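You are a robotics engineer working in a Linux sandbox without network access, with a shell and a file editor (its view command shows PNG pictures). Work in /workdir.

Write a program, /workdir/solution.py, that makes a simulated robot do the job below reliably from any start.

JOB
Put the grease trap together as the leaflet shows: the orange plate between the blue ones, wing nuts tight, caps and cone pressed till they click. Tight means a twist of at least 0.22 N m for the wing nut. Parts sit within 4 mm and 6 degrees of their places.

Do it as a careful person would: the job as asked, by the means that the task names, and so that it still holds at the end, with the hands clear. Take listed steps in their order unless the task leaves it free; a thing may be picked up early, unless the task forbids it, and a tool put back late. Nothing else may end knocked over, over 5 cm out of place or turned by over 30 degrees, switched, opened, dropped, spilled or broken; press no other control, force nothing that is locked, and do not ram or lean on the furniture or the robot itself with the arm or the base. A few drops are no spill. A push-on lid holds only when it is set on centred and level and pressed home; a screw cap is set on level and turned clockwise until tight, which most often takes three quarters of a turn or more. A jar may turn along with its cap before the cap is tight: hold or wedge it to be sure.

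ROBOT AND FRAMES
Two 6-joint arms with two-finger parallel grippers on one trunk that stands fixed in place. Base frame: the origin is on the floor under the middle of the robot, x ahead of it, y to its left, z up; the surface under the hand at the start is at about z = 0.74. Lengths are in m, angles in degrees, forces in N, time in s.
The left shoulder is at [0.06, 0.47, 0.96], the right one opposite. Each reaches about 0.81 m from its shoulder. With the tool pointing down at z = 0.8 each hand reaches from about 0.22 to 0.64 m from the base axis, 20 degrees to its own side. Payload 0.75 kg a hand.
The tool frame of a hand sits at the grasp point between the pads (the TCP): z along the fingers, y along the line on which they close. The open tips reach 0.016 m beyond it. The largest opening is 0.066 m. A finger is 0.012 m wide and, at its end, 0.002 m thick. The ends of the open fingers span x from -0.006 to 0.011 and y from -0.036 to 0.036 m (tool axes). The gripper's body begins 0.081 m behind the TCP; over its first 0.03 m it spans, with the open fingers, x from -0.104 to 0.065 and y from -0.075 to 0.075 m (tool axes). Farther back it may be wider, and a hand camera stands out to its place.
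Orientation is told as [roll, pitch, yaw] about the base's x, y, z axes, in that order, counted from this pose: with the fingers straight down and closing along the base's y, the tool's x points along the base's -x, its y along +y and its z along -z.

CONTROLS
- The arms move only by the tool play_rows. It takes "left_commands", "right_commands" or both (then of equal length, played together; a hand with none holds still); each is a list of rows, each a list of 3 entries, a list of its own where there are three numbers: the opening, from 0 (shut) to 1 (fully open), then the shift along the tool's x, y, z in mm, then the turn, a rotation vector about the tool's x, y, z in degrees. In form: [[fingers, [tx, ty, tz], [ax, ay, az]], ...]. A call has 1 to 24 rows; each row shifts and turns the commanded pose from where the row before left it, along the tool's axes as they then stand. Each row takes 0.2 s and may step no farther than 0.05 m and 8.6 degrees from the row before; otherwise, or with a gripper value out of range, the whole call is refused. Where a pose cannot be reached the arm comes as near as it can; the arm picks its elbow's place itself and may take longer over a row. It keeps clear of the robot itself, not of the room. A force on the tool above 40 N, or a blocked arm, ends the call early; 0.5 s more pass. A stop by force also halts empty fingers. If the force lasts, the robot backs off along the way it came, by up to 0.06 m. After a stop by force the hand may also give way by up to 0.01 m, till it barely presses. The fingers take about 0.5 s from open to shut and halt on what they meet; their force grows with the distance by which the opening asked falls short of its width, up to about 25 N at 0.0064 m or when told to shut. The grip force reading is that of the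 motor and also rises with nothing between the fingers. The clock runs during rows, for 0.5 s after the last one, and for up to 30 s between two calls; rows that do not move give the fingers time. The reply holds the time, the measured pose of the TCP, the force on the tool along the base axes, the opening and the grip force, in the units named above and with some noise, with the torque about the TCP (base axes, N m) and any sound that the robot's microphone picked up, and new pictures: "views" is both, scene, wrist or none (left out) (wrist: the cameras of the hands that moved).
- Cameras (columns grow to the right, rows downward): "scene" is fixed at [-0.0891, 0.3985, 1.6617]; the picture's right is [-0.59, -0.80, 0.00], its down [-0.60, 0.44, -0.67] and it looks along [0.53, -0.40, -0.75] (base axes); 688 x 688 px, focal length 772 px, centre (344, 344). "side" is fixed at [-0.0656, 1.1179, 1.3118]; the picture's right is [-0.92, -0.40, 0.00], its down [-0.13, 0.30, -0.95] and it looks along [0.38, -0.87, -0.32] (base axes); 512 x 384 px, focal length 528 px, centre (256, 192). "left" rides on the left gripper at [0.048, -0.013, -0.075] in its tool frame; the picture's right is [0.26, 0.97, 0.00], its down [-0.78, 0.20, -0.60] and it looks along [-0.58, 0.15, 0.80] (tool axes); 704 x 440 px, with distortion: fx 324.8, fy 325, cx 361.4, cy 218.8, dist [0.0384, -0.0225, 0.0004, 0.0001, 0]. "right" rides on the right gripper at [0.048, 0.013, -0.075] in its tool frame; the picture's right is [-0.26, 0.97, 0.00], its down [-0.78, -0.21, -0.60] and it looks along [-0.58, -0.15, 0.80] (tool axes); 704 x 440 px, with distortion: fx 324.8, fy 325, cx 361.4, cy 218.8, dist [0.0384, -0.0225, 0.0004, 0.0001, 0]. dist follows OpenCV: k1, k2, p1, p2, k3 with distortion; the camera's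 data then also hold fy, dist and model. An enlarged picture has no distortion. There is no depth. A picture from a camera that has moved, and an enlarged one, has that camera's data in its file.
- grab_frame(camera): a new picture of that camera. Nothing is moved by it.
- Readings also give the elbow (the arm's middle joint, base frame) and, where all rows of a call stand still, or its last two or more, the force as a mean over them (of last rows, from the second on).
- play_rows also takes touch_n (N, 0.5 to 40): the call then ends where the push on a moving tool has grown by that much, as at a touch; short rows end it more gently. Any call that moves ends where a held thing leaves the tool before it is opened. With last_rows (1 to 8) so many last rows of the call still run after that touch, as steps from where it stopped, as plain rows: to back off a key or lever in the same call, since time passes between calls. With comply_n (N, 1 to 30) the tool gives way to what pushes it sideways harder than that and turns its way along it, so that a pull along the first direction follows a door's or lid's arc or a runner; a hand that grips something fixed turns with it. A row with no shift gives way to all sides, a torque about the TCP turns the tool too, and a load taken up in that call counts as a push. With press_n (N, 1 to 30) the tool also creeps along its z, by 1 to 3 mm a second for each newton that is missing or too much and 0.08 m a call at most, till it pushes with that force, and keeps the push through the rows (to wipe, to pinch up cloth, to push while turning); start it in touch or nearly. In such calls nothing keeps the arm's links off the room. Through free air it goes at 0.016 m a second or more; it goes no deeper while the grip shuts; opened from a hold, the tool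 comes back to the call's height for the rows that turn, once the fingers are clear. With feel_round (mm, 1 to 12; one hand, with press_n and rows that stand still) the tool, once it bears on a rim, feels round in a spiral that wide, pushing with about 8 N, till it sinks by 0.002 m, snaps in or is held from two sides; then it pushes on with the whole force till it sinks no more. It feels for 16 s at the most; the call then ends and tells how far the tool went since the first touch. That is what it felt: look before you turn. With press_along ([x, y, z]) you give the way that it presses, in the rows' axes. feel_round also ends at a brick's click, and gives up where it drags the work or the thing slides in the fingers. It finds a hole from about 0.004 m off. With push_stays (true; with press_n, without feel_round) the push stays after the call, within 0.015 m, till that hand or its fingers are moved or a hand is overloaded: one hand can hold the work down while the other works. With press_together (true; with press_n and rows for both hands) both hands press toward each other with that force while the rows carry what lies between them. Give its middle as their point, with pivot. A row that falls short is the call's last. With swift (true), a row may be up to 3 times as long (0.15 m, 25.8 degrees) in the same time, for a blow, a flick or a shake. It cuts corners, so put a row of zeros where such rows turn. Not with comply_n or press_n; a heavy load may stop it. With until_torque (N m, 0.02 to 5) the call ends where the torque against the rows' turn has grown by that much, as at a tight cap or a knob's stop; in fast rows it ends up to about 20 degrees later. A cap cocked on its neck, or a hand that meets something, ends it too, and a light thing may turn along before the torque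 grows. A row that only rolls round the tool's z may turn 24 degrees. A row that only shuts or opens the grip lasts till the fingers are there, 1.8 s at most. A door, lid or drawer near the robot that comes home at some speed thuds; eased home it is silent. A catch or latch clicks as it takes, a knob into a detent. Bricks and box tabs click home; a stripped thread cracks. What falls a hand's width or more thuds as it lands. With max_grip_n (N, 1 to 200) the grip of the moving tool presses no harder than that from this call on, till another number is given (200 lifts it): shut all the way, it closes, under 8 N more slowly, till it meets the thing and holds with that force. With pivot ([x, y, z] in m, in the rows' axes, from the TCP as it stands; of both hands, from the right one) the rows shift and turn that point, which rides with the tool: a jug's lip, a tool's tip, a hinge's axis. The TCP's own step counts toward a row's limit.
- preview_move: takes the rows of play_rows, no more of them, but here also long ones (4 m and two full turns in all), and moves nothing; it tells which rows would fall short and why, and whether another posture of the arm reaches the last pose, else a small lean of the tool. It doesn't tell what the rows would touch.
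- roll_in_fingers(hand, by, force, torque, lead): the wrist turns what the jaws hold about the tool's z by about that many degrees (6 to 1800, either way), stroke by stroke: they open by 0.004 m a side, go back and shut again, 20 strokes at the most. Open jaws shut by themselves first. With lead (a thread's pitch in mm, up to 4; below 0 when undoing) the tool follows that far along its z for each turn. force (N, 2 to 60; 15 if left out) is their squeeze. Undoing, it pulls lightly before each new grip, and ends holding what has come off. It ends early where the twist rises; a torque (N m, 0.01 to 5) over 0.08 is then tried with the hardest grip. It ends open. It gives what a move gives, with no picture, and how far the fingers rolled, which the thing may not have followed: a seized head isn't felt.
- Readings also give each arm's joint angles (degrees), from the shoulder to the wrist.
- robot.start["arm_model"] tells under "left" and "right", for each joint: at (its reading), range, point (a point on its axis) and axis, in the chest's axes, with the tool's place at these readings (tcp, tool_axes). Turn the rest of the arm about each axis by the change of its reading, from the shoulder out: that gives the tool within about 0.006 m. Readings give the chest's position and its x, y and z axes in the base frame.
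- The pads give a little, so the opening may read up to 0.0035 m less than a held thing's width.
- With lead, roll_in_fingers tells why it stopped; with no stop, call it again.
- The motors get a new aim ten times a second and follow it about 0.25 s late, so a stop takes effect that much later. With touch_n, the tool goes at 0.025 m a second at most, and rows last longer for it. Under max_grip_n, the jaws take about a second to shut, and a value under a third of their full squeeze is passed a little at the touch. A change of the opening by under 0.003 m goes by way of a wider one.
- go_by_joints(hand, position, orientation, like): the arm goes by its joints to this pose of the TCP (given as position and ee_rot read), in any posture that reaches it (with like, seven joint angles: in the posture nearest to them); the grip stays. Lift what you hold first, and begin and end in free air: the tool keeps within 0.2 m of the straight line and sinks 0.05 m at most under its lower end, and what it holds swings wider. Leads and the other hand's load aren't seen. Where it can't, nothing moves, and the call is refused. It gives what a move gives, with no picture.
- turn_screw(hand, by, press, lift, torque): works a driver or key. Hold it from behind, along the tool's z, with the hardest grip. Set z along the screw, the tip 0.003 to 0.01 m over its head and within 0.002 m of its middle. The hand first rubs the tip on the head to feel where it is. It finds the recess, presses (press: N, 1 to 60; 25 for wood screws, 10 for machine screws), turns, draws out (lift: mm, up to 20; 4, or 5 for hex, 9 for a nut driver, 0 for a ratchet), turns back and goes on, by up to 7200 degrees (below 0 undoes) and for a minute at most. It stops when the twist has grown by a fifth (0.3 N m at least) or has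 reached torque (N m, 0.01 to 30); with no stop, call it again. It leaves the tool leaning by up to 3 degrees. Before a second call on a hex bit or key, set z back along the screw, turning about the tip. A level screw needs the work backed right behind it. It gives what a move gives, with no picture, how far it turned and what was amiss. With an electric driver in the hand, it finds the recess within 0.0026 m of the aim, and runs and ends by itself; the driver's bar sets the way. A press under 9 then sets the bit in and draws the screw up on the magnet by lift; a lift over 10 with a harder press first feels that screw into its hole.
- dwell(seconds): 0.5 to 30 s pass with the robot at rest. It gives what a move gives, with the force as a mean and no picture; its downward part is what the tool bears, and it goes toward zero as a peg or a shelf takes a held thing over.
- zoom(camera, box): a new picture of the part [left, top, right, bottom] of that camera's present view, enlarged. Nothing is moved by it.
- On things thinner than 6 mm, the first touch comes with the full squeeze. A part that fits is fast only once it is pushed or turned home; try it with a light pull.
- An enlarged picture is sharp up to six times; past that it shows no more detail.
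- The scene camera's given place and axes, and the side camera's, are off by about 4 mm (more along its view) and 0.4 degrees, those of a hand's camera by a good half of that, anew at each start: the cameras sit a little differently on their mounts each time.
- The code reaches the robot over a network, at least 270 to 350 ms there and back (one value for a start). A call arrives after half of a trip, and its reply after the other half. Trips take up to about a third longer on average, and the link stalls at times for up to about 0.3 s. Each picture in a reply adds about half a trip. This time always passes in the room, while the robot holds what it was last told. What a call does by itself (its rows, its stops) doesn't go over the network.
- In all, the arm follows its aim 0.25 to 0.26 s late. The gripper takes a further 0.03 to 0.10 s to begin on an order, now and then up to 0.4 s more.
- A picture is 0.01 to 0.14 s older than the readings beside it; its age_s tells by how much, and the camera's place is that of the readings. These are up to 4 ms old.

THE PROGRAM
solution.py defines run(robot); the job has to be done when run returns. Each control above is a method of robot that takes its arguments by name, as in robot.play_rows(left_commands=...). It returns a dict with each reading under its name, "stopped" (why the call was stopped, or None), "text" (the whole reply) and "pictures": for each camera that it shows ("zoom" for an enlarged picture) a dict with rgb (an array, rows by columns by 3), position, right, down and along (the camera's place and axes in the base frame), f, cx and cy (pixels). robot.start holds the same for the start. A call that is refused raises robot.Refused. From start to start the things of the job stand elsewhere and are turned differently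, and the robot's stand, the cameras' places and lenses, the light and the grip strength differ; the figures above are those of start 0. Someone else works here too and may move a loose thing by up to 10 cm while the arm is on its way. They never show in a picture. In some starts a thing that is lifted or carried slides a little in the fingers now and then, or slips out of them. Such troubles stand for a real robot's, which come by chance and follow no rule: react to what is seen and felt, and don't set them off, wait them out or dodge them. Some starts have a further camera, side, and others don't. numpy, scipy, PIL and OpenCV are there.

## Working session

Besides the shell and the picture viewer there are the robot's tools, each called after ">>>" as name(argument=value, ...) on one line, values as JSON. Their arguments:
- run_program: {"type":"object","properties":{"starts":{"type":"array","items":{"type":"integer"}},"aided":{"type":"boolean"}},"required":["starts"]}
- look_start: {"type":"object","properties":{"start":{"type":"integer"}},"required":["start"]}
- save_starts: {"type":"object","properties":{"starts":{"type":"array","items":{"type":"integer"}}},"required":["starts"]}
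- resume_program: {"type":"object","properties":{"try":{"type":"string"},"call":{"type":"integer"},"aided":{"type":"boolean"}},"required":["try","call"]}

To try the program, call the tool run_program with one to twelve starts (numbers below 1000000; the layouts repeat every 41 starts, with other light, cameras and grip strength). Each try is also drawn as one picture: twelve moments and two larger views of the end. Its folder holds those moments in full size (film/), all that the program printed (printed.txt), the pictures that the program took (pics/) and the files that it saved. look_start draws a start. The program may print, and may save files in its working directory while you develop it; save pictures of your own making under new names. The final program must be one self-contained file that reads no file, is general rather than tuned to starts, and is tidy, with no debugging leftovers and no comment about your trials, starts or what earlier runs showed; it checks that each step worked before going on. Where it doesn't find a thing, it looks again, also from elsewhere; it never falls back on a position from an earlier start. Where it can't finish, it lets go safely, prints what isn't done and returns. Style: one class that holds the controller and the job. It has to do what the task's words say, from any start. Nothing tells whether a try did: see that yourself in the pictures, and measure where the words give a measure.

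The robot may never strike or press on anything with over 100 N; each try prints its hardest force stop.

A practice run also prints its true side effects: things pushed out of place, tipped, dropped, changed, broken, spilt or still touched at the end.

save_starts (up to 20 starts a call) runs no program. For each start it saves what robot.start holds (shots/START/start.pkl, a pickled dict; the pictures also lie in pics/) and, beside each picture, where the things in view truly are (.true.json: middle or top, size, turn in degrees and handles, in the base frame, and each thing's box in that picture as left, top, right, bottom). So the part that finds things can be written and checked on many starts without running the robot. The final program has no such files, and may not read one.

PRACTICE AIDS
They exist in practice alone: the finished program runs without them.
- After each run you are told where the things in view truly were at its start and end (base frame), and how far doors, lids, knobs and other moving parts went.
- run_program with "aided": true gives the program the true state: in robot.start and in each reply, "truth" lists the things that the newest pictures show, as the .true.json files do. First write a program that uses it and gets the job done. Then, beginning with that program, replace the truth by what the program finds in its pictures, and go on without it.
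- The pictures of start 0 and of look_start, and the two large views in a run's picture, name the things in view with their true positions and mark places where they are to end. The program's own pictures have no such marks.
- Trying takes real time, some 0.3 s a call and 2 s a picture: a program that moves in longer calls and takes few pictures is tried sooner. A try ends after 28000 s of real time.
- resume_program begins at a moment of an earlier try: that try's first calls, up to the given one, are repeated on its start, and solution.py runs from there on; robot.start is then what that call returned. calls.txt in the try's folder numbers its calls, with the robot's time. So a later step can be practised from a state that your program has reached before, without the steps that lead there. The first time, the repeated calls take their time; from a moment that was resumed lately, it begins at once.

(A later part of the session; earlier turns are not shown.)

```bash
cd /workdir && cat src/f_plan.py
```

```text
# ---------------------------------------------------------------- grips and seats (mm)

PAD = np.array([0.0035, 0, 0.01])
TIPS = BLADE[4:]
GRIP_ERROR = spread([0.001, 0.0004, 0.001], [0.7, 2.0, 0.7])
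SLIDE, MISFIT = spread([0.003, 0.0005, 0.003], [1, 6, 1]), spread([0.003, 0.003, 0.005], 3)
JOLT, NUDGE = spread([0.002, 0.002, 0], [0, 0, 1]), spread([0.005, 0.005, 0], [0, 0, 4])
SEAT_ERROR, SET_ERROR = spread([0.0006, 0.0015, 0.0004], [0.3, 0.8, 0.5]), spread([0.003, 0.003, 0.00015], [0.1, 0.1, 3])
STROKE_ERROR, HUB_SLIP = spread([0, 0, 0.0006], [0, 0, 2]), spread(0, [0, 0, 20])
GAP_TO_TAKE, GAP_TO_LEAVE, SHALLOW_DROP = 0.007, 0.004, 0.045
TILTS = (0, 10, 20, 28, 35, 42, 49, -10, -20, -28, -35)
ROUND, ALONG_X, ALONG_Y = range(0, 360, 15), (0, 180), (90, 270)
IN_END, OUT_END = -1, 1


def grip_at(tips, azimuth, tilt, back=0):
    """The tool's pose for pads that close on a part's upright axis, or `back` of it, with the tips that low."""
    height = tips + 6.5 * math.cos(math.radians(tilt)) + 5.5 * abs(math.sin(math.radians(tilt)))
    return frame(rz(azimuth) @ [-back, 0, height] / 1000, attitude(azimuth, tilt)) @ frame(-PAD)


def grips(width, tips, azimuths, back=0, cost=0.0, alike=True):
    """Families of grips, one for each tilt; the part's symmetry makes the members of a family alike."""
    return [Record(width=width / 1000, cost=cost, shallow=False,
                   grips=[grip_at(tips, a, t, back * np.sign(t)) for a in group])
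            for t in TILTS for group in ([azimuths] if alike else [[a] for a in azimuths])]


def pinches(width, height, azimuths, tilts, depth=8):
    """Families of grips for a part that lies, at this height of its axis and with the tips so deep beyond that."""
    def pinch(azimuth, tilt):
        back = 6.5 * abs(math.sin(math.radians(tilt))) + 5.5 * abs(math.cos(math.radians(tilt))) - depth
        return frame(rz(azimuth) @ [-back * np.sign(tilt), 0, height] / 1000, attitude(azimuth, tilt)) @ frame(-PAD)

    return [Record(width=width / 1000, cost=1.0, shallow=depth < 0, grips=[pinch(a, sense * t) for a in azimuths])
            for t in tilts for sense in (1, -1)]


def squared_up(place, grip):
    """A part's place in the hand once the pads have centred and turned it."""
    place = twist(np.r_[0, 0, 0, np.cross(place[:3, :3] @ grip[:3, 1], [0, 1, 0])], PAD) @ place
    return shifted(place, [0, -apply(place @ grip, PAD)[1], 0])


def kind(families, spare, rise, entry, gate, home=3, turns=(0,), press=()):
    """A part's grips, those for moving it only, the ways it may be stood and the forces (N) that may press it in.

    It is free `rise` over the bench and `entry` over its seat; `gate` over its seat it begins to engage,
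    and under `home` it is in. Where there is no such height, only its click tells that.
    """
    return Record(families=families, spare=spare, turns=turns, press=press,
                  rise=rise / 1000, entry=entry / 1000, gate=gate / 1000, home=home and home / 1000)


def cap_kind(width, entry, gate):
    return kind(grips(width, 2.5, ROUND), pinches(width, 6, ROUND, (90, 132, 138)), 35, entry, gate, None, press=SNAP)


SNAP = (9, 17, 26)
PLATE = kind(grips(12, 88, ALONG_Y) + grips(12, 88, ALONG_Y, 11, 0.4) + grips(12, 94.5, ALONG_Y, 11, 1.0)
             + pinches(42, 96, ALONG_X, (54, 48, 42), -4), pinches(42, 96, ALONG_X, (90, 70), -4), 60, 122, 109.3, turns=())
KINDS = {"baffle": PLATE, "weir": PLATE, "cap": cap_kind(40.8, 50, 12), "vent": cap_kind(35.6, 28, 11.5),
         "basket": kind(grips(12.4, 53, ALONG_X), [], 30, 87, 74.8, turns=range(0, 180, 30)),
         "pipe": kind(grips(31, 74, ROUND), pinches(31, 50, ROUND, (45, 90)) + pinches(31, 16, ROUND, (135,)),
                      30, 122, 21.3, press=(9, 15)),
         "lid": kind(grips(16, 10, ALONG_X, alike=False), [], 30, 32, 18.8, turns=range(0, 360, 30)),
         "nut": kind(grips(19, 2.5, ALONG_X), grips(41.6, 9, ALONG_Y, cost=1.5) + pinches(19, 1, ALONG_Y, (135, 150), 5)
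                     + [family for turn in (-15, 0, 15) for family in pinches(46, 17, np.add(ALONG_Y, turn), (45, 90), 6.5)],
                     35, 28, 14, 11.3, range(0, 180, 15), (5,)),
         "cone": kind(grips(52, 39, ROUND), pinches(52, 46, ROUND, (80,)) + pinches(31.8, 11, ROUND, (128,)),
                      30, 30, 16, None, press=SNAP)}
NUT_GRIP = grip_at(4.5, 0, 0) @ frame([0.002, 0, 0])
NUT_OPENING, NUT_PITCH, SNUG, TIGHT = 0.057, 0.00125, 0.165, 0.5


def seat(host, x, z, end, turns=(0,), tilt=55):
    """A part's place on its host, the end of the tank whose hand fits it, and how far that hand may lean."""
    return Record(host=host, end=end, tilt=tilt, places=[frame([x / 1000, 0, z / 1000], rz(turn)) for turn in turns])


SEATS = {"basket": seat("tank", INLET, LEDGE, IN_END),
         "baffle in": seat("tank", SLOTS["baffle in"], FLOOR, IN_END),
         "baffle out": seat("tank", SLOTS["baffle out"], FLOOR, IN_END),
         "weir": seat("tank", SLOTS["weir"], FLOOR, IN_END),
         "pipe": seat("tank", SOCKET, FLOOR, OUT_END),
         "cap": seat("pipe", 0, 73, OUT_END),
         "lid": seat("tank", 0, RIM, OUT_END),
         "nut in": seat("tank", -STUD, RIM + LID, IN_END, range(0, 180, 15), tilt=5),
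         "nut out": seat("tank", STUD, RIM + LID, OUT_END, range(0, 180, 15), tilt=5),
         "cone": seat("lid", INLET, LID, OUT_END),
         "vent": seat("lid", SOCKET, LID, OUT_END)}


def kind_of(name):
    return KINDS[sort_of(name)]


def hand_at(end, tank):
    return "left" if tank[1, 0] * end > 0 else "right"


def seats_of(name, layout):
    return [layout[SEATS[name].host] @ place for place in SEATS[name].places]


def built_up_to(name, layout):
    """The layout with all that precedes this part exactly in its seat; what is there already keeps its heading."""
    layout = dict(layout)
    for earlier in list(SEATS)[:list(SEATS).index(name)]:
        place = seats_of(earlier, layout)[0]
        offset = inv(place) @ layout.get(earlier, place)
        layout[earlier] = place @ frame(axes=rz(heading(offset))) if distance(offset, UPRIGHT) < 0.01 else place
    return layout


def without(layout, *names):
    return {name: pose for name, pose in layout.items() if name not in names}


# ---------------------------------------------------------------- room for the arms

FAR, STAND_FRONT, STAND_TOP, OVER_ALL = 0.03, 0.175, 0.85, 0.99
SURE_COST, MOST_COST = 8.0, 11.0


@lru_cache(None)
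def hand_cloud(hand, millimetres):
    """Points on a hand with this opening, and the margin that each is to keep."""
    pieces = finger_pieces(millimetres / 1000) + body_pieces(hand)
    points = np.vstack([surface(piece, ConvexHull(piece).simplices, 0.005 if k < 2 else 0.012)
                        for k, piece in enumerate(pieces)])
    return points, np.clip(0.0027 - 0.04 * points[:, 2], 0.002, 0.008)


def gap_to(layout, points, margins, gap=FAR):
    """By how much points clear the things, beyond their margins."""
    margins = np.broadcast_to(margins, len(points))
    low, high = points.min(0) - FAR, points.max(0) + FAR
    for name, pose in layout.items():
        shape = shape_of(name)
        if np.linalg.norm(pose[:3, 3] - np.clip(pose[:3, 3], low, high)) > math.hypot(shape.radius, shape.high[2]):
            continue
        local = apply(inv(pose), points)
        near = np.flatnonzero(np.abs(local - np.clip(local, shape.low, shape.high)).max(1) - margins < gap)
        if len(near):
            gap = min(gap, np.min(shape.tree.query(local[near], distance_upper_bound=FAR)[0] - margins[near]))
    return gap


def clearance(layout, hand, tool, opening, load=()):
    """The gap that a hand, its forearm and the points that it carries leave to the bench, stand and things."""
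    points, margins = hand_cloud(hand, round(opening * 1000))
    points, margins = apply(tool, np.vstack([points, *load])), np.r_[margins, [0.002] * sum(map(len, load))]
    gap = min(FAR, np.min(points[:, 2] - BENCH - margins) + 0.008,
              np.min(np.maximum(points[:, 0] - STAND_FRONT, points[:, 2] - STAND_TOP) - margins))
    if np.min(points[:, 2] - BENCH - margins) < -0.0005:
        return -FAR
    arm = chain(hand, joints_for(hand, tool))
    forearm = np.linspace(arm.points[2], arm.points[4], 16) - [0, 0, 0.04]
    return gap_to(layout, forearm, 0.0, gap_to(layout, points, margins, gap))


def strain(hand, tool):
    """How awkward a pose is for the arm; infinite where it can't take it."""
    reach = np.linalg.norm(wrist_of(hand, tool))
    if reach > REACH or tool[2, 2] > -0.55:
        return math.inf
    q = joints_for(hand, tool)
    slack = travel_left(q)
    if slack < 0:
        return math.inf
    return ((max(reach - 0.55, 0) / 0.04) ** 2 + (max(15 - slack, 0) / 15) ** 2 + (q[3] / 70) ** 2
            + 0.3 * (q[5] / 100) ** 2 + (max(35 - q[4], 0) / 20) ** 2 + 3 * (1 + tool[2, 2]))


def crowding(gap):
    return 1.5 * max(1 - gap / 0.008, 0) ** 2 if gap > 0 else math.inf


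def wide_for(width):
    return min(width + 2 * GAP_TO_TAKE, WIDEST)


def best_grip(layout, hand, poses, grips, opening, rise, limit):
    """The best way to have a part at one of these poses in one of these grips, if it costs under the limit."""
    best, options = None, []
    for pose in poses:
        for grip in grips:
            tool = pose @ grip
            cost = strain(hand, lifted(tool, rise))
            if cost < limit:
                options.append(Record(cost=max(cost, strain(hand, tool)), tool=tool, grip=grip))
    for option in sorted(options, key=lambda o: o.cost):
        if option.cost >= limit:
            break
        cost = option.cost + crowding(clearance(layout, hand, option.tool, opening))
        if cost < limit and all(clearance(layout, hand, drawn_in(hand, lifted(option.tool, up)), opening) > 0
                                for up in (0.036, 0.018, 0.055, 0.075)):
            best, limit, option.cost = option, cost, cost
    return best


def plan_transfer(layout, name, hand, goals, seated=False, enough=0.5):
    """One grip in which the hand can both take the part and set it down at one of the goals, or None.

    The search ends at a plan that costs less than `enough`.
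    """
    part, rest, best, limit = kind_of(name), without(layout, name), None, MOST_COST
    for family in part.families if seated else part.families + part.spare:
        if best and best.cost < enough:
            break
        if seated and -family.grips[0][2, 2] < math.cos(math.radians(SEATS[name].tilt)):
            continue
        if family.shallow and lean_of(layout[name]) < 30:
            continue
        wide = wide_for(family.width)
        take = best_grip(rest, hand, [layout[name]], family.grips, wide, part.rise, limit - family.cost)
        drop = SHALLOW_DROP if seated and family.shallow else 0.0
        put = take and best_grip(rest, hand, [lifted(goal, drop) for goal in goals], family.grips,
                                 family.width + 2 * GAP_TO_LEAVE, part.entry - drop if seated else part.rise,
                                 limit - family.cost - take.cost)
        if put and clearance({name: layout[name]}, hand, take.tool, wide) > 0:
            limit = family.cost + take.cost + put.cost
            best = Record(name=name, hand=hand, grip=take.grip, width=family.width, cost=limit, failures=0,
                          origin=layout[name], goal=lifted(put.tool @ inv(take.grip), -drop), place=None,
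                          shallow=family.shallow, drop=drop)
    return best


def plan_fitting(layout, name, enough=0.5):
    plan = plan_transfer(layout, name, hand_at(SEATS[name].end, layout["tank"]), seats_of(name, layout), True, enough)
    if plan:
        plan.place = inv(layout[SEATS[name].host]) @ plan.goal
    return plan


def can_fit(layout, name):
    """Whether the part can be fitted from where it lies, once its turn has come."""
    plan = plan_fitting(built_up_to(name, layout), name, SURE_COST)
    return plan is not None and plan.cost < SURE_COST


def can_take(layout, name, hand):
    return plan_transfer(layout, name, hand, [lifted(layout[name], 0.001)], enough=MOST_COST) is not None


def stretch(hand, A, B):
    """Poses from A to B by the joints, with the tool's lean going evenly from the one to the other."""
    qa, qb, poses = joints_for(hand, A), joints_for(hand, B), []
    count = int(max(distance(A, B) / 0.02, np.abs(qb - qa).max() / 4, abs(qb[0] - qa[0]) / 2.5)) + 1
    for share in np.arange(1, count + 1) / count:
        arm = chain(hand, qa + share * (qb - qa))
        up = arm.tool[:3, :3] @ (A[2, :3] + share * (B[2, :3] - A[2, :3]))
        poses.append(twist(np.r_[0, 0, 0, np.cross(up / np.linalg.norm(up), [0, 0, 1])], arm.points[4]) @ arm.tool)
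    q = np.array([qa] + [joints_for(hand, pose) for pose in poses])
    if np.abs(np.diff(q, axis=0)).max() > 9 or min(map(travel_left, q[1:-1]), default=0) < -2:
        return [chain(hand, qa + (qb - qa) * (k + 1) / count).tool for k in range(count)]
    return poses


def ascent(hand, pose, gap_at):
    """Poses that rise from this one as far as the arm can, edging away from what comes near."""
    poses = [pose]
    while poses[-1][2, 3] < 1.14:
        steps = [drawn_in(hand, shifted(poses[-1], [x, y, 0.015]), REACH) for x in (0, -0.006, 0.006) for y in (0, -0.006, 0.006)]
        step = steps[0] if gap_at(steps[0]) > min(gap_at(poses[-1]) + 0.002, 0.018) else max(steps, key=gap_at)
        if travel_left(joints_for(hand, step)) < -3:
            break
        poses.append(step)
    return poses


def plan_route(layout, hand, start, goal, opening, load, lowest):
    """Legs of poses that lead from start to goal over the things, as low as leaves room, or None."""
    def gap_at(pose):
        return clearance(layout, hand, pose, opening, load)

    def roomy(pose, room):
        return gap_at(pose) >= min(room, *(gap - 0.003 + 0.15 * distance(pose, end) for end, gap in ends))

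    ends = [(pose, gap_at(pose)) for pose in (start, goal)]
    ascents = [ascent(hand, pose, gap_at) for pose in (start, goal)]
    for room, reach in ((0.018, 1), (0.018, 0.5), (0.008, 1), (0.008, 0.42), (0, 1)):
        for height in np.arange(max(min(start[2, 3], goal[2, 3]), lowest), 1.16, 0.03):
            up, down = ([poses[0]] + [pose for pose in poses[1:] if pose[2, 3] < height + 0.005] for poses in ascents)
            stops = [up[-1], drawn_in(hand, up[-1], reach), drawn_in(hand, down[-1], reach), down[-1]]
            legs = [up, *[[A, *stretch(hand, A, B)] for A, B in zip(stops, stops[1:]) if not np.allclose(A, B)], down[::-1]]
            poses = [pose for leg in legs for pose in leg[1:]]
            if all(travel_left(joints_for(hand, pose)) > -5 for pose in stops[1:3]) and \
                    all(roomy(pose, room) for pose in poses[::3] + poses[1::3] + poses[2::3]):
                return [leg for leg in legs if len(leg) > 1]
    return None


def out_of_view(hand, view):
    """A pose high at the arm's own side in which it hides least of the bench."""
    bench = np.mgrid[0.3:0.75:0.02, -0.7:0.6:0.02, 0.77:0.8].reshape(3, -1).T
    column, row = np.rint(project(view, bench)).astype(int).T
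    shown = (column >= 0) & (row >= 0) & (column < view.size[0]) & (row < view.size[1])
    weight = np.exp(-0.5 * (bench[shown, 1] / 0.35) ** 2)

    def hidden(tool):
        trial = Record(**vars(view) | {"blind": np.zeros_like(view.blind)})
        blot(trial, [apply(tool, piece) for piece in finger_pieces(WIDEST) + body_pieces(hand)]
             + link_pieces(chain(hand, joints_for(hand, tool))), 3)
        return trial.blind[row[shown], column[shown]] @ weight + 3 * abs(joints_for(hand, tool)[0]) / 90

    poses = [frame(SHOULDER[hand] + rz(turn) @ [reach, 0, up], attitude(turn))
             for turn in SIDE[hand] * np.arange(20, 131, 15) for reach in (0.2, 0.27, 0.34) for up in (0.0, 0.06)]
    return min((pose for pose in poses if abs(pose[1, 3]) < 0.75 and strain(hand, pose) < 3), key=hidden)


# ---------------------------------------------------------------- bringing the work within reach

STATION, WALL = np.array([0.385, 0.02]), 0.0026
RACKED, NUTS = ("baffle in", "baffle out", "weir"), ("nut in", "nut out")


def plan_hold(layout, hand, way):
    """A pinch on the tank's near wall that the hand can keep all along the way, on its own half."""
    end, near = SIDE[hand] * np.sign(way[0][1, 0]), -np.sign(way[0][0, 1])
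    holds = [shifted(grip_at(103, azimuth, tilt), [end * x, near * 0.0736, 0])
             for x in (0.08, 0.088, 0.096) for azimuth in ALONG_X for tilt in (*TILTS, 54)]
    options = [(max(strain(hand, lifted(pose @ grip, 0.025)) for pose in way[::len(way) - 1]), grip) for grip in holds
               if np.min(apply(grip, hand_cloud(hand, 17)[0])[:, 0] * end) > 0.012]
    best, limit = None, 8.0
    for cost, grip in sorted(options, key=lambda o: o[0]):
        if cost < limit:
            cost += crowding(min(clearance(layout | {"tank": pose}, hand, pose @ grip, wide_for(WALL)) for pose in way))
        if cost < limit:
            best, limit = grip, cost
    return best


def tank_way(start, station, lag):
    """Evenly spaced poses from start to station; the greater the lag, the later the tank goes sideways."""
    shares = np.linspace(0, 1, 60)
    poses = [shifted(blend(start, station, s), [0, (s ** lag - s) * (station[1, 3] - start[1, 3]), 0]) for s in shares]
    run = np.cumsum([0] + [distance(A, B) + 1e-6 for A, B in zip(poses, poses[1:])])
    return [poses[k] for k in np.searchsorted(run, np.linspace(0, run[-1], 9))]


def plan_haul(layout, bench):
    """A way for the tank to where both arms can do their share, the pinches for it and the room that it takes."""
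    start, tank = layout["tank"], SHAPES["tank"].cloud
    fixed = {name: pose for name, pose in layout.items() if name in ("rack", "lid", *RACKED)}
    for room, edge in ((0.014, 0.08), (0.008, 0.065), (0.0, 0.05)):
        spots = area_grid(np.array([[max(bench[0, 0] + edge, 0.29), -0.085], [0.47, 0.12]]), 0.015)
        for at in sorted(spots, key=lambda at: np.linalg.norm((at[:2] - STATION) * [1, 1.5])):
            station = frame(at, rz(90 * np.sign(start[1, 0])))
            if gap_to(fixed, apply(station, tank), room) < 0:
                continue
            if not all(can_fit(fixed | {"tank": station}, name) for name in RACKED if name in fixed):
                continue
            for way in (tank_way(start, station, lag) for lag in (1, 2, 4, 10, 0.4)):
                swept = np.vstack([apply(pose, tank) for pose in way[2:]])
                holds = gap_to(fixed, swept, room) >= 0 and {hand: plan_hold(fixed, hand, way[::2]) for hand in HANDS}
                if holds and all(hold is not None for hold in holds.values()):
                    hands = [apply(pose @ holds[hand], hand_cloud(hand, 17)[0][::3]) for hand in HANDS for pose in way]
                    shade = apply(station, tank * [1, 1, 0] + [0, 0, 0.015])
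                    return Record(way=way, holds=holds, swept=np.vstack([swept, shade, *hands]))
    return None


def free_spots(layout, name, bench, keep_off, wish, rest=UPRIGHT):
    """Lists of poses on the bench that leave a part room, spot by spot, the most wished for first."""
    cloud, turns = apply(rest, shape_of(name).cloud), kind_of(name).turns if rest is UPRIGHT else range(0, 360, 30)
    if not turns:
        return
    points = np.vstack([apply(pose, shape_of(other).cloud) for other, pose in without(layout, name).items()] + keep_off)
    taken = cKDTree(points[points[:, 2] < BENCH + 0.125, :2])
    spots = area_grid(bench, 0.02)[:, :2]
    spots = spots[taken.query(spots)[0] > 0.04]
    outline = np.vstack([cloud[ConvexHull(cloud[:, :2]).vertices[::2]], cloud[::len(cloud) // 25 + 1]])
    room = np.zeros((len(spots), len(turns)))
    for k, turn in enumerate(turns):
        covered = spots[:, None] + (outline @ rz(turn).T)[:, :2]
        inside = ((covered > bench[0] + 0.02) & (covered < bench[1] - 0.02)).all((1, 2))
        room[inside, k] = np.minimum(taken.query(covered[inside], distance_upper_bound=0.09)[0].min(1), 0.09)
    cost = wish(spots) + 2 * (1 - room.max(1) / 0.09) ** 2
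    chosen = []
    for k in np.argsort(cost):
        if room[k].max() > 0.025 and all(np.linalg.norm(spots[k] - at) > 0.035 for at in chosen):
            chosen.append(spots[k])
            yield [frame([*spots[k], BENCH], rz(turn)) @ rest for turn, own in zip(turns, room[k])
                   if own > max(0.025, room[k].max() - 0.02)]


def plan_staging(layout, name, bench, later, keep_off):
    """The next move that brings a part to a spot from which it can be fitted in the `later` layout.

    Failing that, it goes to where the other hand can take it over; one that lies is laid so that it can be righted.
    """
    hand = hand_at(SEATS[name].end, later["tank"])
    movers = [h for h in (hand, OTHER[hand]) if can_take(layout, name, h)]
    both = layout | {"tank later": later["tank"]}

    def handy(spots):
        reach = np.linalg.norm(spots - SHOULDER[hand][:2], axis=1)
        way = sum(np.linalg.norm(spots - pose[:2, 3], axis=1) for pose in (layout[name], later["tank"]))
        return (np.maximum(np.abs(reach - 0.42) - 0.09, 0) / 0.06) ** 2 + 2 * way

    def between(spots):
        return 15 * np.max([np.linalg.norm(spots - SHOULDER[h][:2], axis=1) for h in HANDS], 0)

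    for mover in movers:
        for goals in islice(free_spots(both, name, bench, keep_off, handy), 12):
            plan = plan_transfer(layout, name, mover, goals)
            if plan:
                after = later | {name: plan.goal}
                near = [n for n in SEATS if n in after and distance(after[n], plan.goal) < 0.2 and after[n][2, 3] < BENCH + 0.01]
                if all(can_fit(after, n) or (n != name and not can_fit(later, n)) for n in near):
                    return plan
    if movers == [OTHER[hand]]:
        for goals in islice(free_spots(layout, name, bench, [], between), 12):
            plan = plan_transfer(layout, name, OTHER[hand], goals)
            if plan and can_take(layout | {name: plan.goal}, name, hand):
                return plan

    def can_right(goal):
        stands = [frame([*goal[:2, 3], BENCH], rz(turn)) for turn in kind_of(name).turns]
        if not stands:
            return can_fit(later | {name: goal}, name)
        return plan_transfer(layout | {name: goal}, name, hand, stands, enough=MOST_COST) is not None

    for wish in (handy, between) if lean_of(layout[name]) > 30 else ():
        for goals in islice(free_spots(both, name, bench, keep_off, wish, tumbled(name)[0]), 8):
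            for mover in movers:
                plans = [plan_transfer(layout, name, mover, [goal], enough=3) for goal in goals]
                for plan in sorted(filter(None, plans), key=lambda plan: plan.cost):
                    if can_right(plan.goal):
                        return plan
    return None
```

```bash
cd /workdir && cat src/g_core.py src/h_look.py
```

```text
# ---------------------------------------------------------------- the controller

PATIENCE = 30


class Setback(Exception):
    """A step did not come off."""


class GreaseTrapJob:
    """The controller and the job.

    One Kalman filter holds the errors of the arms' readings and of the poses of the cameras and things.
    `tool` is where a hand truly is, `read` what its motors tell and `aim` what they were told.
    """

    def __init__(self, robot):
        self.robot = robot
        self.state, self.cov = np.zeros(0), np.zeros((0, 0))
        self.bodies, self.lenses, self.arms, self.clicks = {}, {}, {}, 0
        for name, picture in robot.start["pictures"].items():
            self.lenses[name] = view_of(picture)
        for name in self.lenses.keys() - set(HANDS):
            self.add(name + " camera", self.lenses[name].pose, spread([0.004, 0.004, 0.007], 0.4))
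        for hand in HANDS:
            read = self.read_pose(robot.start, hand)
            mount = inv(read) @ self.lenses[hand].pose
            errors = np.r_[np.radians([1, 1, 1, 2.2, 2.2, 2.2]), np.radians([0.08, 0.15, 0.6, 0.4]), 0.009, 0.006, 0.005]
            self.arms[hand] = Record(read=read, aim=read, bias=np.zeros(6), grip=1.0, adrift=True, mount=mount,
                                     rows=self.enrol(np.diag(errors)), local=self.enrol(LOCAL_ERROR),
                                     mount_known=False, calibrated=False, parked=False)
            self.add(hand + " camera", mount, spread([0.0025, 0.0025, 0.003], 0.25), hand)
        self.take_readings(robot.start)
        for name in THINGS:
            self.add(name, UPRIGHT, FIND_ERROR)
        self.lost, self.fallen, self.refuted, self.threaded, self.seated = set(THINGS), {}, [], [], []
        self.bench, self.way, self.hauled, self.plan = None, None, False, None

    # ------------------------------------------------------------ the filter

    def enrol(self, root):
        """Adds unknowns to the filter and returns their rows."""
        n = len(self.state)
        self.state, self.cov = np.r_[self.state, np.zeros(len(root))], block_diag(self.cov, root @ root.T)
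        return np.arange(n, len(self.state))

    def add(self, name, place, root, holder=None):
        """Enters a body afresh, at a place on its holder or in the room."""
        rows = self.bodies[name].rows if name in self.bodies else self.enrol(root)
        self.cov[rows], self.cov[:, rows] = 0, 0
        self.bodies[name] = Record(place=place, holder=holder, rows=rows)
        self.doubt(name, root)

    def doubt(self, name, root):
        """Widens a body's uncertainty, along its own axes."""
        rows = self.bodies[name].rows
        self.cov[np.ix_(rows, rows)] += root @ root.T

    def arm_errors(self, hand, q):
        """Errors of the joint readings (degrees), and a further shift and turn of the tool."""
        arm = self.arms[hand]
        x = self.state[arm.rows]
        flex = np.r_[0, x[6:10], 0] * weight_torques(chain(hand, q))
        return np.degrees(x[:6] + flex), self.state[arm.local] + np.r_[x[10:], 0, 0, 0]

    def tool(self, hand):
        q = self.arms[hand].q
        offsets, rest = self.arm_errors(hand, q)
        pose = chain(hand, q + offsets).tool
        return twist(rest, pose[:3, 3]) @ pose

    def readings_for(self, hand, tool):
        offsets, rest = self.arm_errors(hand, joints_for(hand, tool))
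        return joints_for(hand, twist(-rest, tool[:3, 3]) @ tool) - offsets

    def pose(self, name):
        if name in HANDS:
            return self.tool(name)
        body = self.bodies[name]
        return self.pose(body.holder) @ body.place if body.holder else body.place

    def layout(self):
        return {name: self.pose(name) for name in THINGS if not {name, self.bodies[name].holder} & self.lost}

    def held_by(self, hand):
        return next((name for name in SEATS if self.bodies[name].holder == hand), None)

    def gain(self, name, pivot):
        """How the filter's unknowns shift and turn a hand or body about the pivot."""
        gain = np.zeros((6, len(self.state)))
        if name in HANDS:
            arm = self.arms[name]
            joints = chain(name, arm.q)
            J = jacobian(joints)
            gain[:, arm.rows] = np.c_[J, (J * weight_torques(joints))[:, 1:5], np.eye(6, 3)]
            gain[:, arm.local] = np.eye(6)
            return carried(frame(joints.tool[:3, 3]), pivot) @ gain
        if name is None:
            return gain
        gain[:, self.bodies[name].rows] = carried(self.pose(name), pivot)
        return gain + self.gain(self.bodies[name].holder, pivot)

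    def learn(self, gain, prior, found):
        """The Kalman update for a fit of gain @ unknowns that began with this prior."""
        shared = self.cov @ gain.T
        self.state += shared @ np.linalg.solve(prior, found.step)
        self.cov -= shared @ np.linalg.solve(np.eye(6) + found.information @ prior, found.information) @ shared.T
        self.cov = (self.cov + self.cov.T) / 2
        for body in self.bodies.values():
            body.place = body.place @ twist(self.state[body.rows], np.zeros(3))
            self.state[body.rows] = 0

    def hand_over(self, name, holder):
        """Lets a body ride on another holder from now on, or on none."""
        body, pose = self.bodies[name], self.pose(name)
        gain = self.gain(body.holder, pose[:3, 3]) - self.gain(holder, pose[:3, 3])
        change = np.eye(len(self.state))
        change[body.rows] += carried(pose, pose[:3, 3]).T @ gain
        self.cov = change @ self.cov @ change.T
        body.holder, body.place = holder, inv(self.pose(holder)) @ pose if holder else pose

    # ------------------------------------------------------------ talking to the robot

    @staticmethod
    def read_pose(reply, hand):
        return frame(reply[hand + "_position"],
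                     Rotation.from_euler("xyz", reply[hand + "_ee_rot"], degrees=True).as_matrix() @ DOWN)

    def note_pose(self, hand, read):
        """Takes in a hand's new reading; what was learnt about its local error fades as it moves."""
        arm = self.arms[hand]
        step = difference(read, arm.read)
        keep = math.exp(-max(np.linalg.norm(step[:3]) / 0.15 + np.linalg.norm(step[3:]) / 1.2 - 0.005, 0))
        self.state[arm.local] *= keep
        self.cov[arm.local] *= keep
        self.cov[:, arm.local] *= keep
        self.cov[np.ix_(arm.local, arm.local)] += (1 - keep ** 2) * LOCAL_ERROR ** 2
        arm.read, arm.q = read, joints_for(hand, read)

    def take_readings(self, reply):
        for hand, arm in self.arms.items():
            self.note_pose(hand, self.read_pose(reply, hand))
            arm.opening = reply[hand + "_opening"]
            arm.load = np.r_[reply[hand + "_wrist_force"], reply[hand + "_torque"]]

    def call(self, control, **arguments):
        try:
            reply = getattr(self.robot, control)(**arguments)
        except self.robot.Refused as refusal:
            raise Setback(f"{control} was refused: {refusal}") from None
        if "left_position" in reply:
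            self.take_readings(reply)
        self.clicks += any(sound in str(reply.get("heard")) for sound in ("snap", "click"))
        return reply

    def anchor(self, hand):
        """Ties the command, which a stop leaves unknown, to a known pose again."""
        arm = self.arms[hand]
        if arm.adrift:
            aim = drawn_in(hand, chain(hand, arm.q + arm.bias).tool)
            angles = Rotation.from_matrix(aim[:3, :3] @ DOWN).as_euler("xyz", degrees=True)
            self.call("go_by_joints", hand=hand, position=aim[:3, 3].tolist(), orientation=angles.tolist())
            arm.aim, arm.adrift = aim, False

    def rows_through(self, hand, aims):
        """Rows that take the command through these aims, each a pose or an opening."""
        arm, rows = self.arms[hand], []
        for aim in aims:
            if np.isscalar(aim):
                arm.grip = min(aim / WIDEST, 1.0)
                rows.append([arm.grip, [0, 0, 0], [0, 0, 0]])
                continue
            start, gap = arm.aim, difference(aim, arm.aim)
            rolls = np.allclose(aim[:3, 2:], start[:3, 2:], atol=1e-9)
            count = int(max(np.linalg.norm(gap[:3]) / 0.048, np.linalg.norm(gap[3:]) / (0.41 if rolls else 0.145))) + 1
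            for k in range(1, count + 1):
                pose = aim if k == count else blend(start, aim, k / count)
                step, arm.aim = inv(arm.aim) @ pose, pose
                rows.append([arm.grip, *np.round([step[:3, 3] * 1000, np.degrees(turn_of(step[:3, :3]))], 5).tolist()])
        return rows

    def play(self, aims, rest=0, **options):
        """Takes each hand's command through its list of aims; returns why that was cut short, or None."""
        rows = {hand: self.rows_through(hand, path) for hand, path in aims.items()}
        count = max(max(map(len, rows.values())) + rest, 1)
        for hand, own in rows.items():
            own += [[self.arms[hand].grip, [0, 0, 0], [0, 0, 0]]] * (count - len(own))
        for first in range(0, count, 24):
            reply = self.call("play_rows", **{hand + "_commands": own[first:first + 24] for hand, own in rows.items()},
                              **options)
            if reply["stopped"]:
                for hand in aims:
                    self.arms[hand].aim, self.arms[hand].adrift = self.arms[hand].read, True
                return reply["stopped"]
        return None

    def set_opening(self, opening, *hands):
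        if self.play({hand: [opening] for hand in hands}):
            for hand in hands:
                self.anchor(hand)

    # ------------------------------------------------------------ moving soft joints

    def friction(self, hand, q):
        """How far (degrees) each joint trails its command as it creeps."""
        weight = np.abs(weight_torques(chain(hand, q)))
        return np.array([0.1, 0.09 * weight[1] + 0.05, 0.06 * weight[2] + 0.12, 0.1, 0.12, 0.1])

    def drive(self, paths, rest=1, free=True, push=None):
        """Runs hands through lists of true poses, a row for each, leading the joints by their lag.

        In free air it learns that lag anew. `push` is a force (N) for the hands to exert on the way.
        """
        aims, first, sense = {}, {}, {}
        for hand, poses in paths.items():
            arm = self.arms[hand]
            qs = np.array([arm.q] + [self.readings_for(hand, pose) for pose in poses])
            speeds = np.r_[qs[2:] - qs[:-2], np.zeros((1, 6))] / 2
            aims[hand], first[hand], sense[hand] = [], arm.q, np.zeros(6)
            for before, q, speed in zip(qs, qs[1:], speeds):
                sense[hand] = np.clip(sense[hand] + (q - before) / 0.1, -1, 1)
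                lead = arm.bias + sense[hand] * self.friction(hand, q) + speed * SLUGGISH
                if push is not None:
                    lead = lead + np.degrees(jacobian(chain(hand, q))[:3].T @ push / STIFFNESS)
                aims[hand].append(drawn_in(hand, chain(hand, q + lead).tool))
        stopped = self.play(aims, rest)
        if stopped:
            raise Setback(f"the move was stopped: {stopped}")
        for hand in paths if free else ():
            arm = self.arms[hand]
            friction, lag = self.friction(hand, arm.q), wrap(joints_for(hand, arm.aim) - arm.q)
            moving = (np.abs(sense[hand]) > 0.99) & (np.abs(arm.q - first[hand]) > 0.12)
            bias = np.where(moving, lag - sense[hand] * friction, np.clip(arm.bias, lag - friction, lag + friction))
            arm.bias = arm.bias + 0.8 * (bias - arm.bias)

    def glide(self, hand, goal, step=0.015, **options):
        """Moves a hand along a straight line, easing in and out."""
        start = self.tool(hand)
        gap = difference(goal, start)
        count = int(max(np.linalg.norm(gap[:3]), np.linalg.norm(gap[3:]) * 0.2) * 1.5 / step) + 1
        self.drive({hand: [blend(start, goal, share) for share in eased(count)]}, **options)

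    def settle(self, hand, goal, tolerance=0.0008, point=PAD):
        """Brings a hand to a pose, and corrects it till a point that rides on it is within the tolerance."""
        for _ in range(5):
            miss = apply(goal, point) - apply(self.tool(hand), point)
            if np.linalg.norm(miss * [1, 1, 0.5]) < tolerance:
                break
            self.glide(hand, goal)

    def travel(self, hand, goal):
        """Takes a hand and its load to a pose by a way that is clear, and high up while something is lost."""
        arm, held = self.arms[hand], self.held_by(hand)
        self.anchor(hand)
        load = [apply(self.bodies[held].place, shape_of(held).cloud)] if held else []
        legs = plan_route(without(self.layout(), held), hand, self.tool(hand), goal,
                          max(arm.opening, arm.grip * WIDEST), load, OVER_ALL if self.lost else BENCH)
        if legs is None:
            raise Setback(f"there is no clear way for the {hand} hand")
        poses = []
        for leg in legs:
            marks = eased(int(0.8 * len(leg)) + 1) * (len(leg) - 1.001)
            poses += [blend(leg[int(mark)], leg[int(mark) + 1], mark % 1) for mark in marks]
        arm.parked = False
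        self.drive({hand: poses or [goal]}, rest=2)
        if held:
            self.doubt(held, self.slack_of(held) / 12)
    # ------------------------------------------------------------ looking

    def robot_pieces(self, hand):
        arm, tool = self.arms[hand], self.tool(hand)
        return ([apply(tool, piece) for piece in finger_pieces(arm.opening) + body_pieces(hand)]
                + link_pieces(chain(hand, joints_for(hand, tool))))

    def lens(self, camera):
        """A camera's whole view as it now stands, with the robot blotted out."""
        view = Record(**vars(self.lenses[camera]))
        view.blind = np.zeros_like(view.blind)
        return self.place_view(view, camera)

    def place_view(self, view, camera):
        view.pose = self.pose(camera + " camera")
        for hand in HANDS:
            if hand == camera:
                blot(view, self.robot_pieces(hand)[:6], 4 if self.arms[hand].mount_known else 16)
            else:
                blot(view, self.robot_pieces(hand), int(0.006 * view.f / distance(view.pose, self.tool(hand))) + 2)
        return view

    def picture(self, camera, points=None):
        """A new picture from a camera, enlarged round the points if there are any."""
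        lens = self.lenses[camera]
        low, high = np.zeros(2), lens.size
        if points is not None:
            pixels = project(self.lens(camera), points)
            half = np.minimum(max(np.max(np.ptp(pixels, axis=0) / lens.size) / 2, 1 / 12), 0.5) * lens.size
            middle = np.clip((pixels.min(0) + pixels.max(0)) / 2, half, lens.size - half)
            low, high = middle - half, middle + half
        reply = self.call("zoom", camera=camera, box=[int(v) for v in (*low, *high)])
        view = view_of(reply["pictures"]["zoom"])
        if camera in HANDS:
            self.note_pose(camera, view.pose @ inv(self.arms[camera].mount))
            if not self.arms[camera].mount_known and self.arms[camera].opening > WIDEST - 0.001:
                self.arms[camera].mount_known = self.measure(view, camera, camera).good
        return self.place_view(view, camera)

    def measure(self, view, camera, name, slack=None):
        """Fits a thing, or the camera's own open fingers, in a picture, and learns from a good fit.

        `slack` allows for the thing having moved; it is drawn on only if the thing isn't found without.
        """
        shape, pose = OPEN_FINGERS if name in HANDS else shape_of(name), self.pose(name)
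        pivot = apply(pose, PAD if name in HANDS else shape.middle)
        view.pose = self.pose(camera + " camera")
        gain = self.gain(name, pivot) - self.gain(camera + " camera", pivot)
        others = [] if name in HANDS else [(shape_of(n), p) for n, p in without(self.layout(), name).items()]
        tries = []
        for root in [np.zeros((6, 6))] + ([] if slack is None else [slack]):
            extra = carried(pose, pivot) @ root
            prior = gain @ self.cov @ gain.T + SIGHT_ERROR ** 2 + extra @ extra.T
            found = fit([view], shape, pose, np.linalg.cholesky(prior), others, pivot)
            found.surprise = found.step @ np.linalg.solve(prior, found.step)
            found.good = found.count >= 30 and found.match > 0.45 and found.surprise < 36
            tries.append((found.good, found.match - 0.08 * len(tries), found, prior, root))
            if found.count < 30 or (found.good and found.match > 0.62):
                break
        _, _, found, prior, root = max(tries, key=lambda one: one[:2])
        if found.good:
            if root.any():
                self.doubt(name, root)
            self.learn(gain, prior, found)
        return found

    def look(self, camera, *names, points=None, marks=("tank", "lid", "rack")):
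        """Measures these things in a new picture, after the big ones that tell where the camera is."""
        view = self.picture(camera, points)
        marks = [name for name in marks if name not in names and name in self.layout()
                 and self.bodies[name].holder not in HANDS]
        return {name: self.measure(view, camera, name, self.slack_of(name) if name in names else None)
                for name in (*marks, *names)}

    def slack_of(self, name):
        """How a thing may have moved unnoticed: slid in the fingers, or been nudged."""
        body = self.bodies[name]
        if body.holder in HANDS:
            return carried(inv(body.place) @ frame(PAD), np.zeros(3)) @ SLIDE
        return None if name in self.seated else MISFIT if body.holder else NUDGE

    def check(self, camera, name):
        """Measures a loose thing and those round it; one that is not in its place counts as lost."""
        layout = self.layout()
        near = [n for n in layout if n != name and not self.bodies[n].holder and distance(layout[n], layout[name]) < 0.14
                and n not in ("tank", "lid", "rack")]
        fits = self.look(camera, name, *near)
        holder = self.bodies[name].holder
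        if fits[name].good:
            self.lost |= {n for n in near if fits[n].count > 60 and fits[n].match < 0.25}
        elif holder and any(found.good and holder in (n, self.bodies[n].holder) for n, found in fits.items()):
            self.mislay(name)
        else:
            self.lost.add(holder or name)
        if self.lost:
            raise Setback("not where it was: " + ", ".join(sorted(self.lost)))

    def corners_of(self, name, margin=0.01):
        return box_round(shape_of(name), self.pose(name), margin)


    def top_of(self, name):
        return apply(self.pose(name), shape_of(name).points)[:, 2].max()
```

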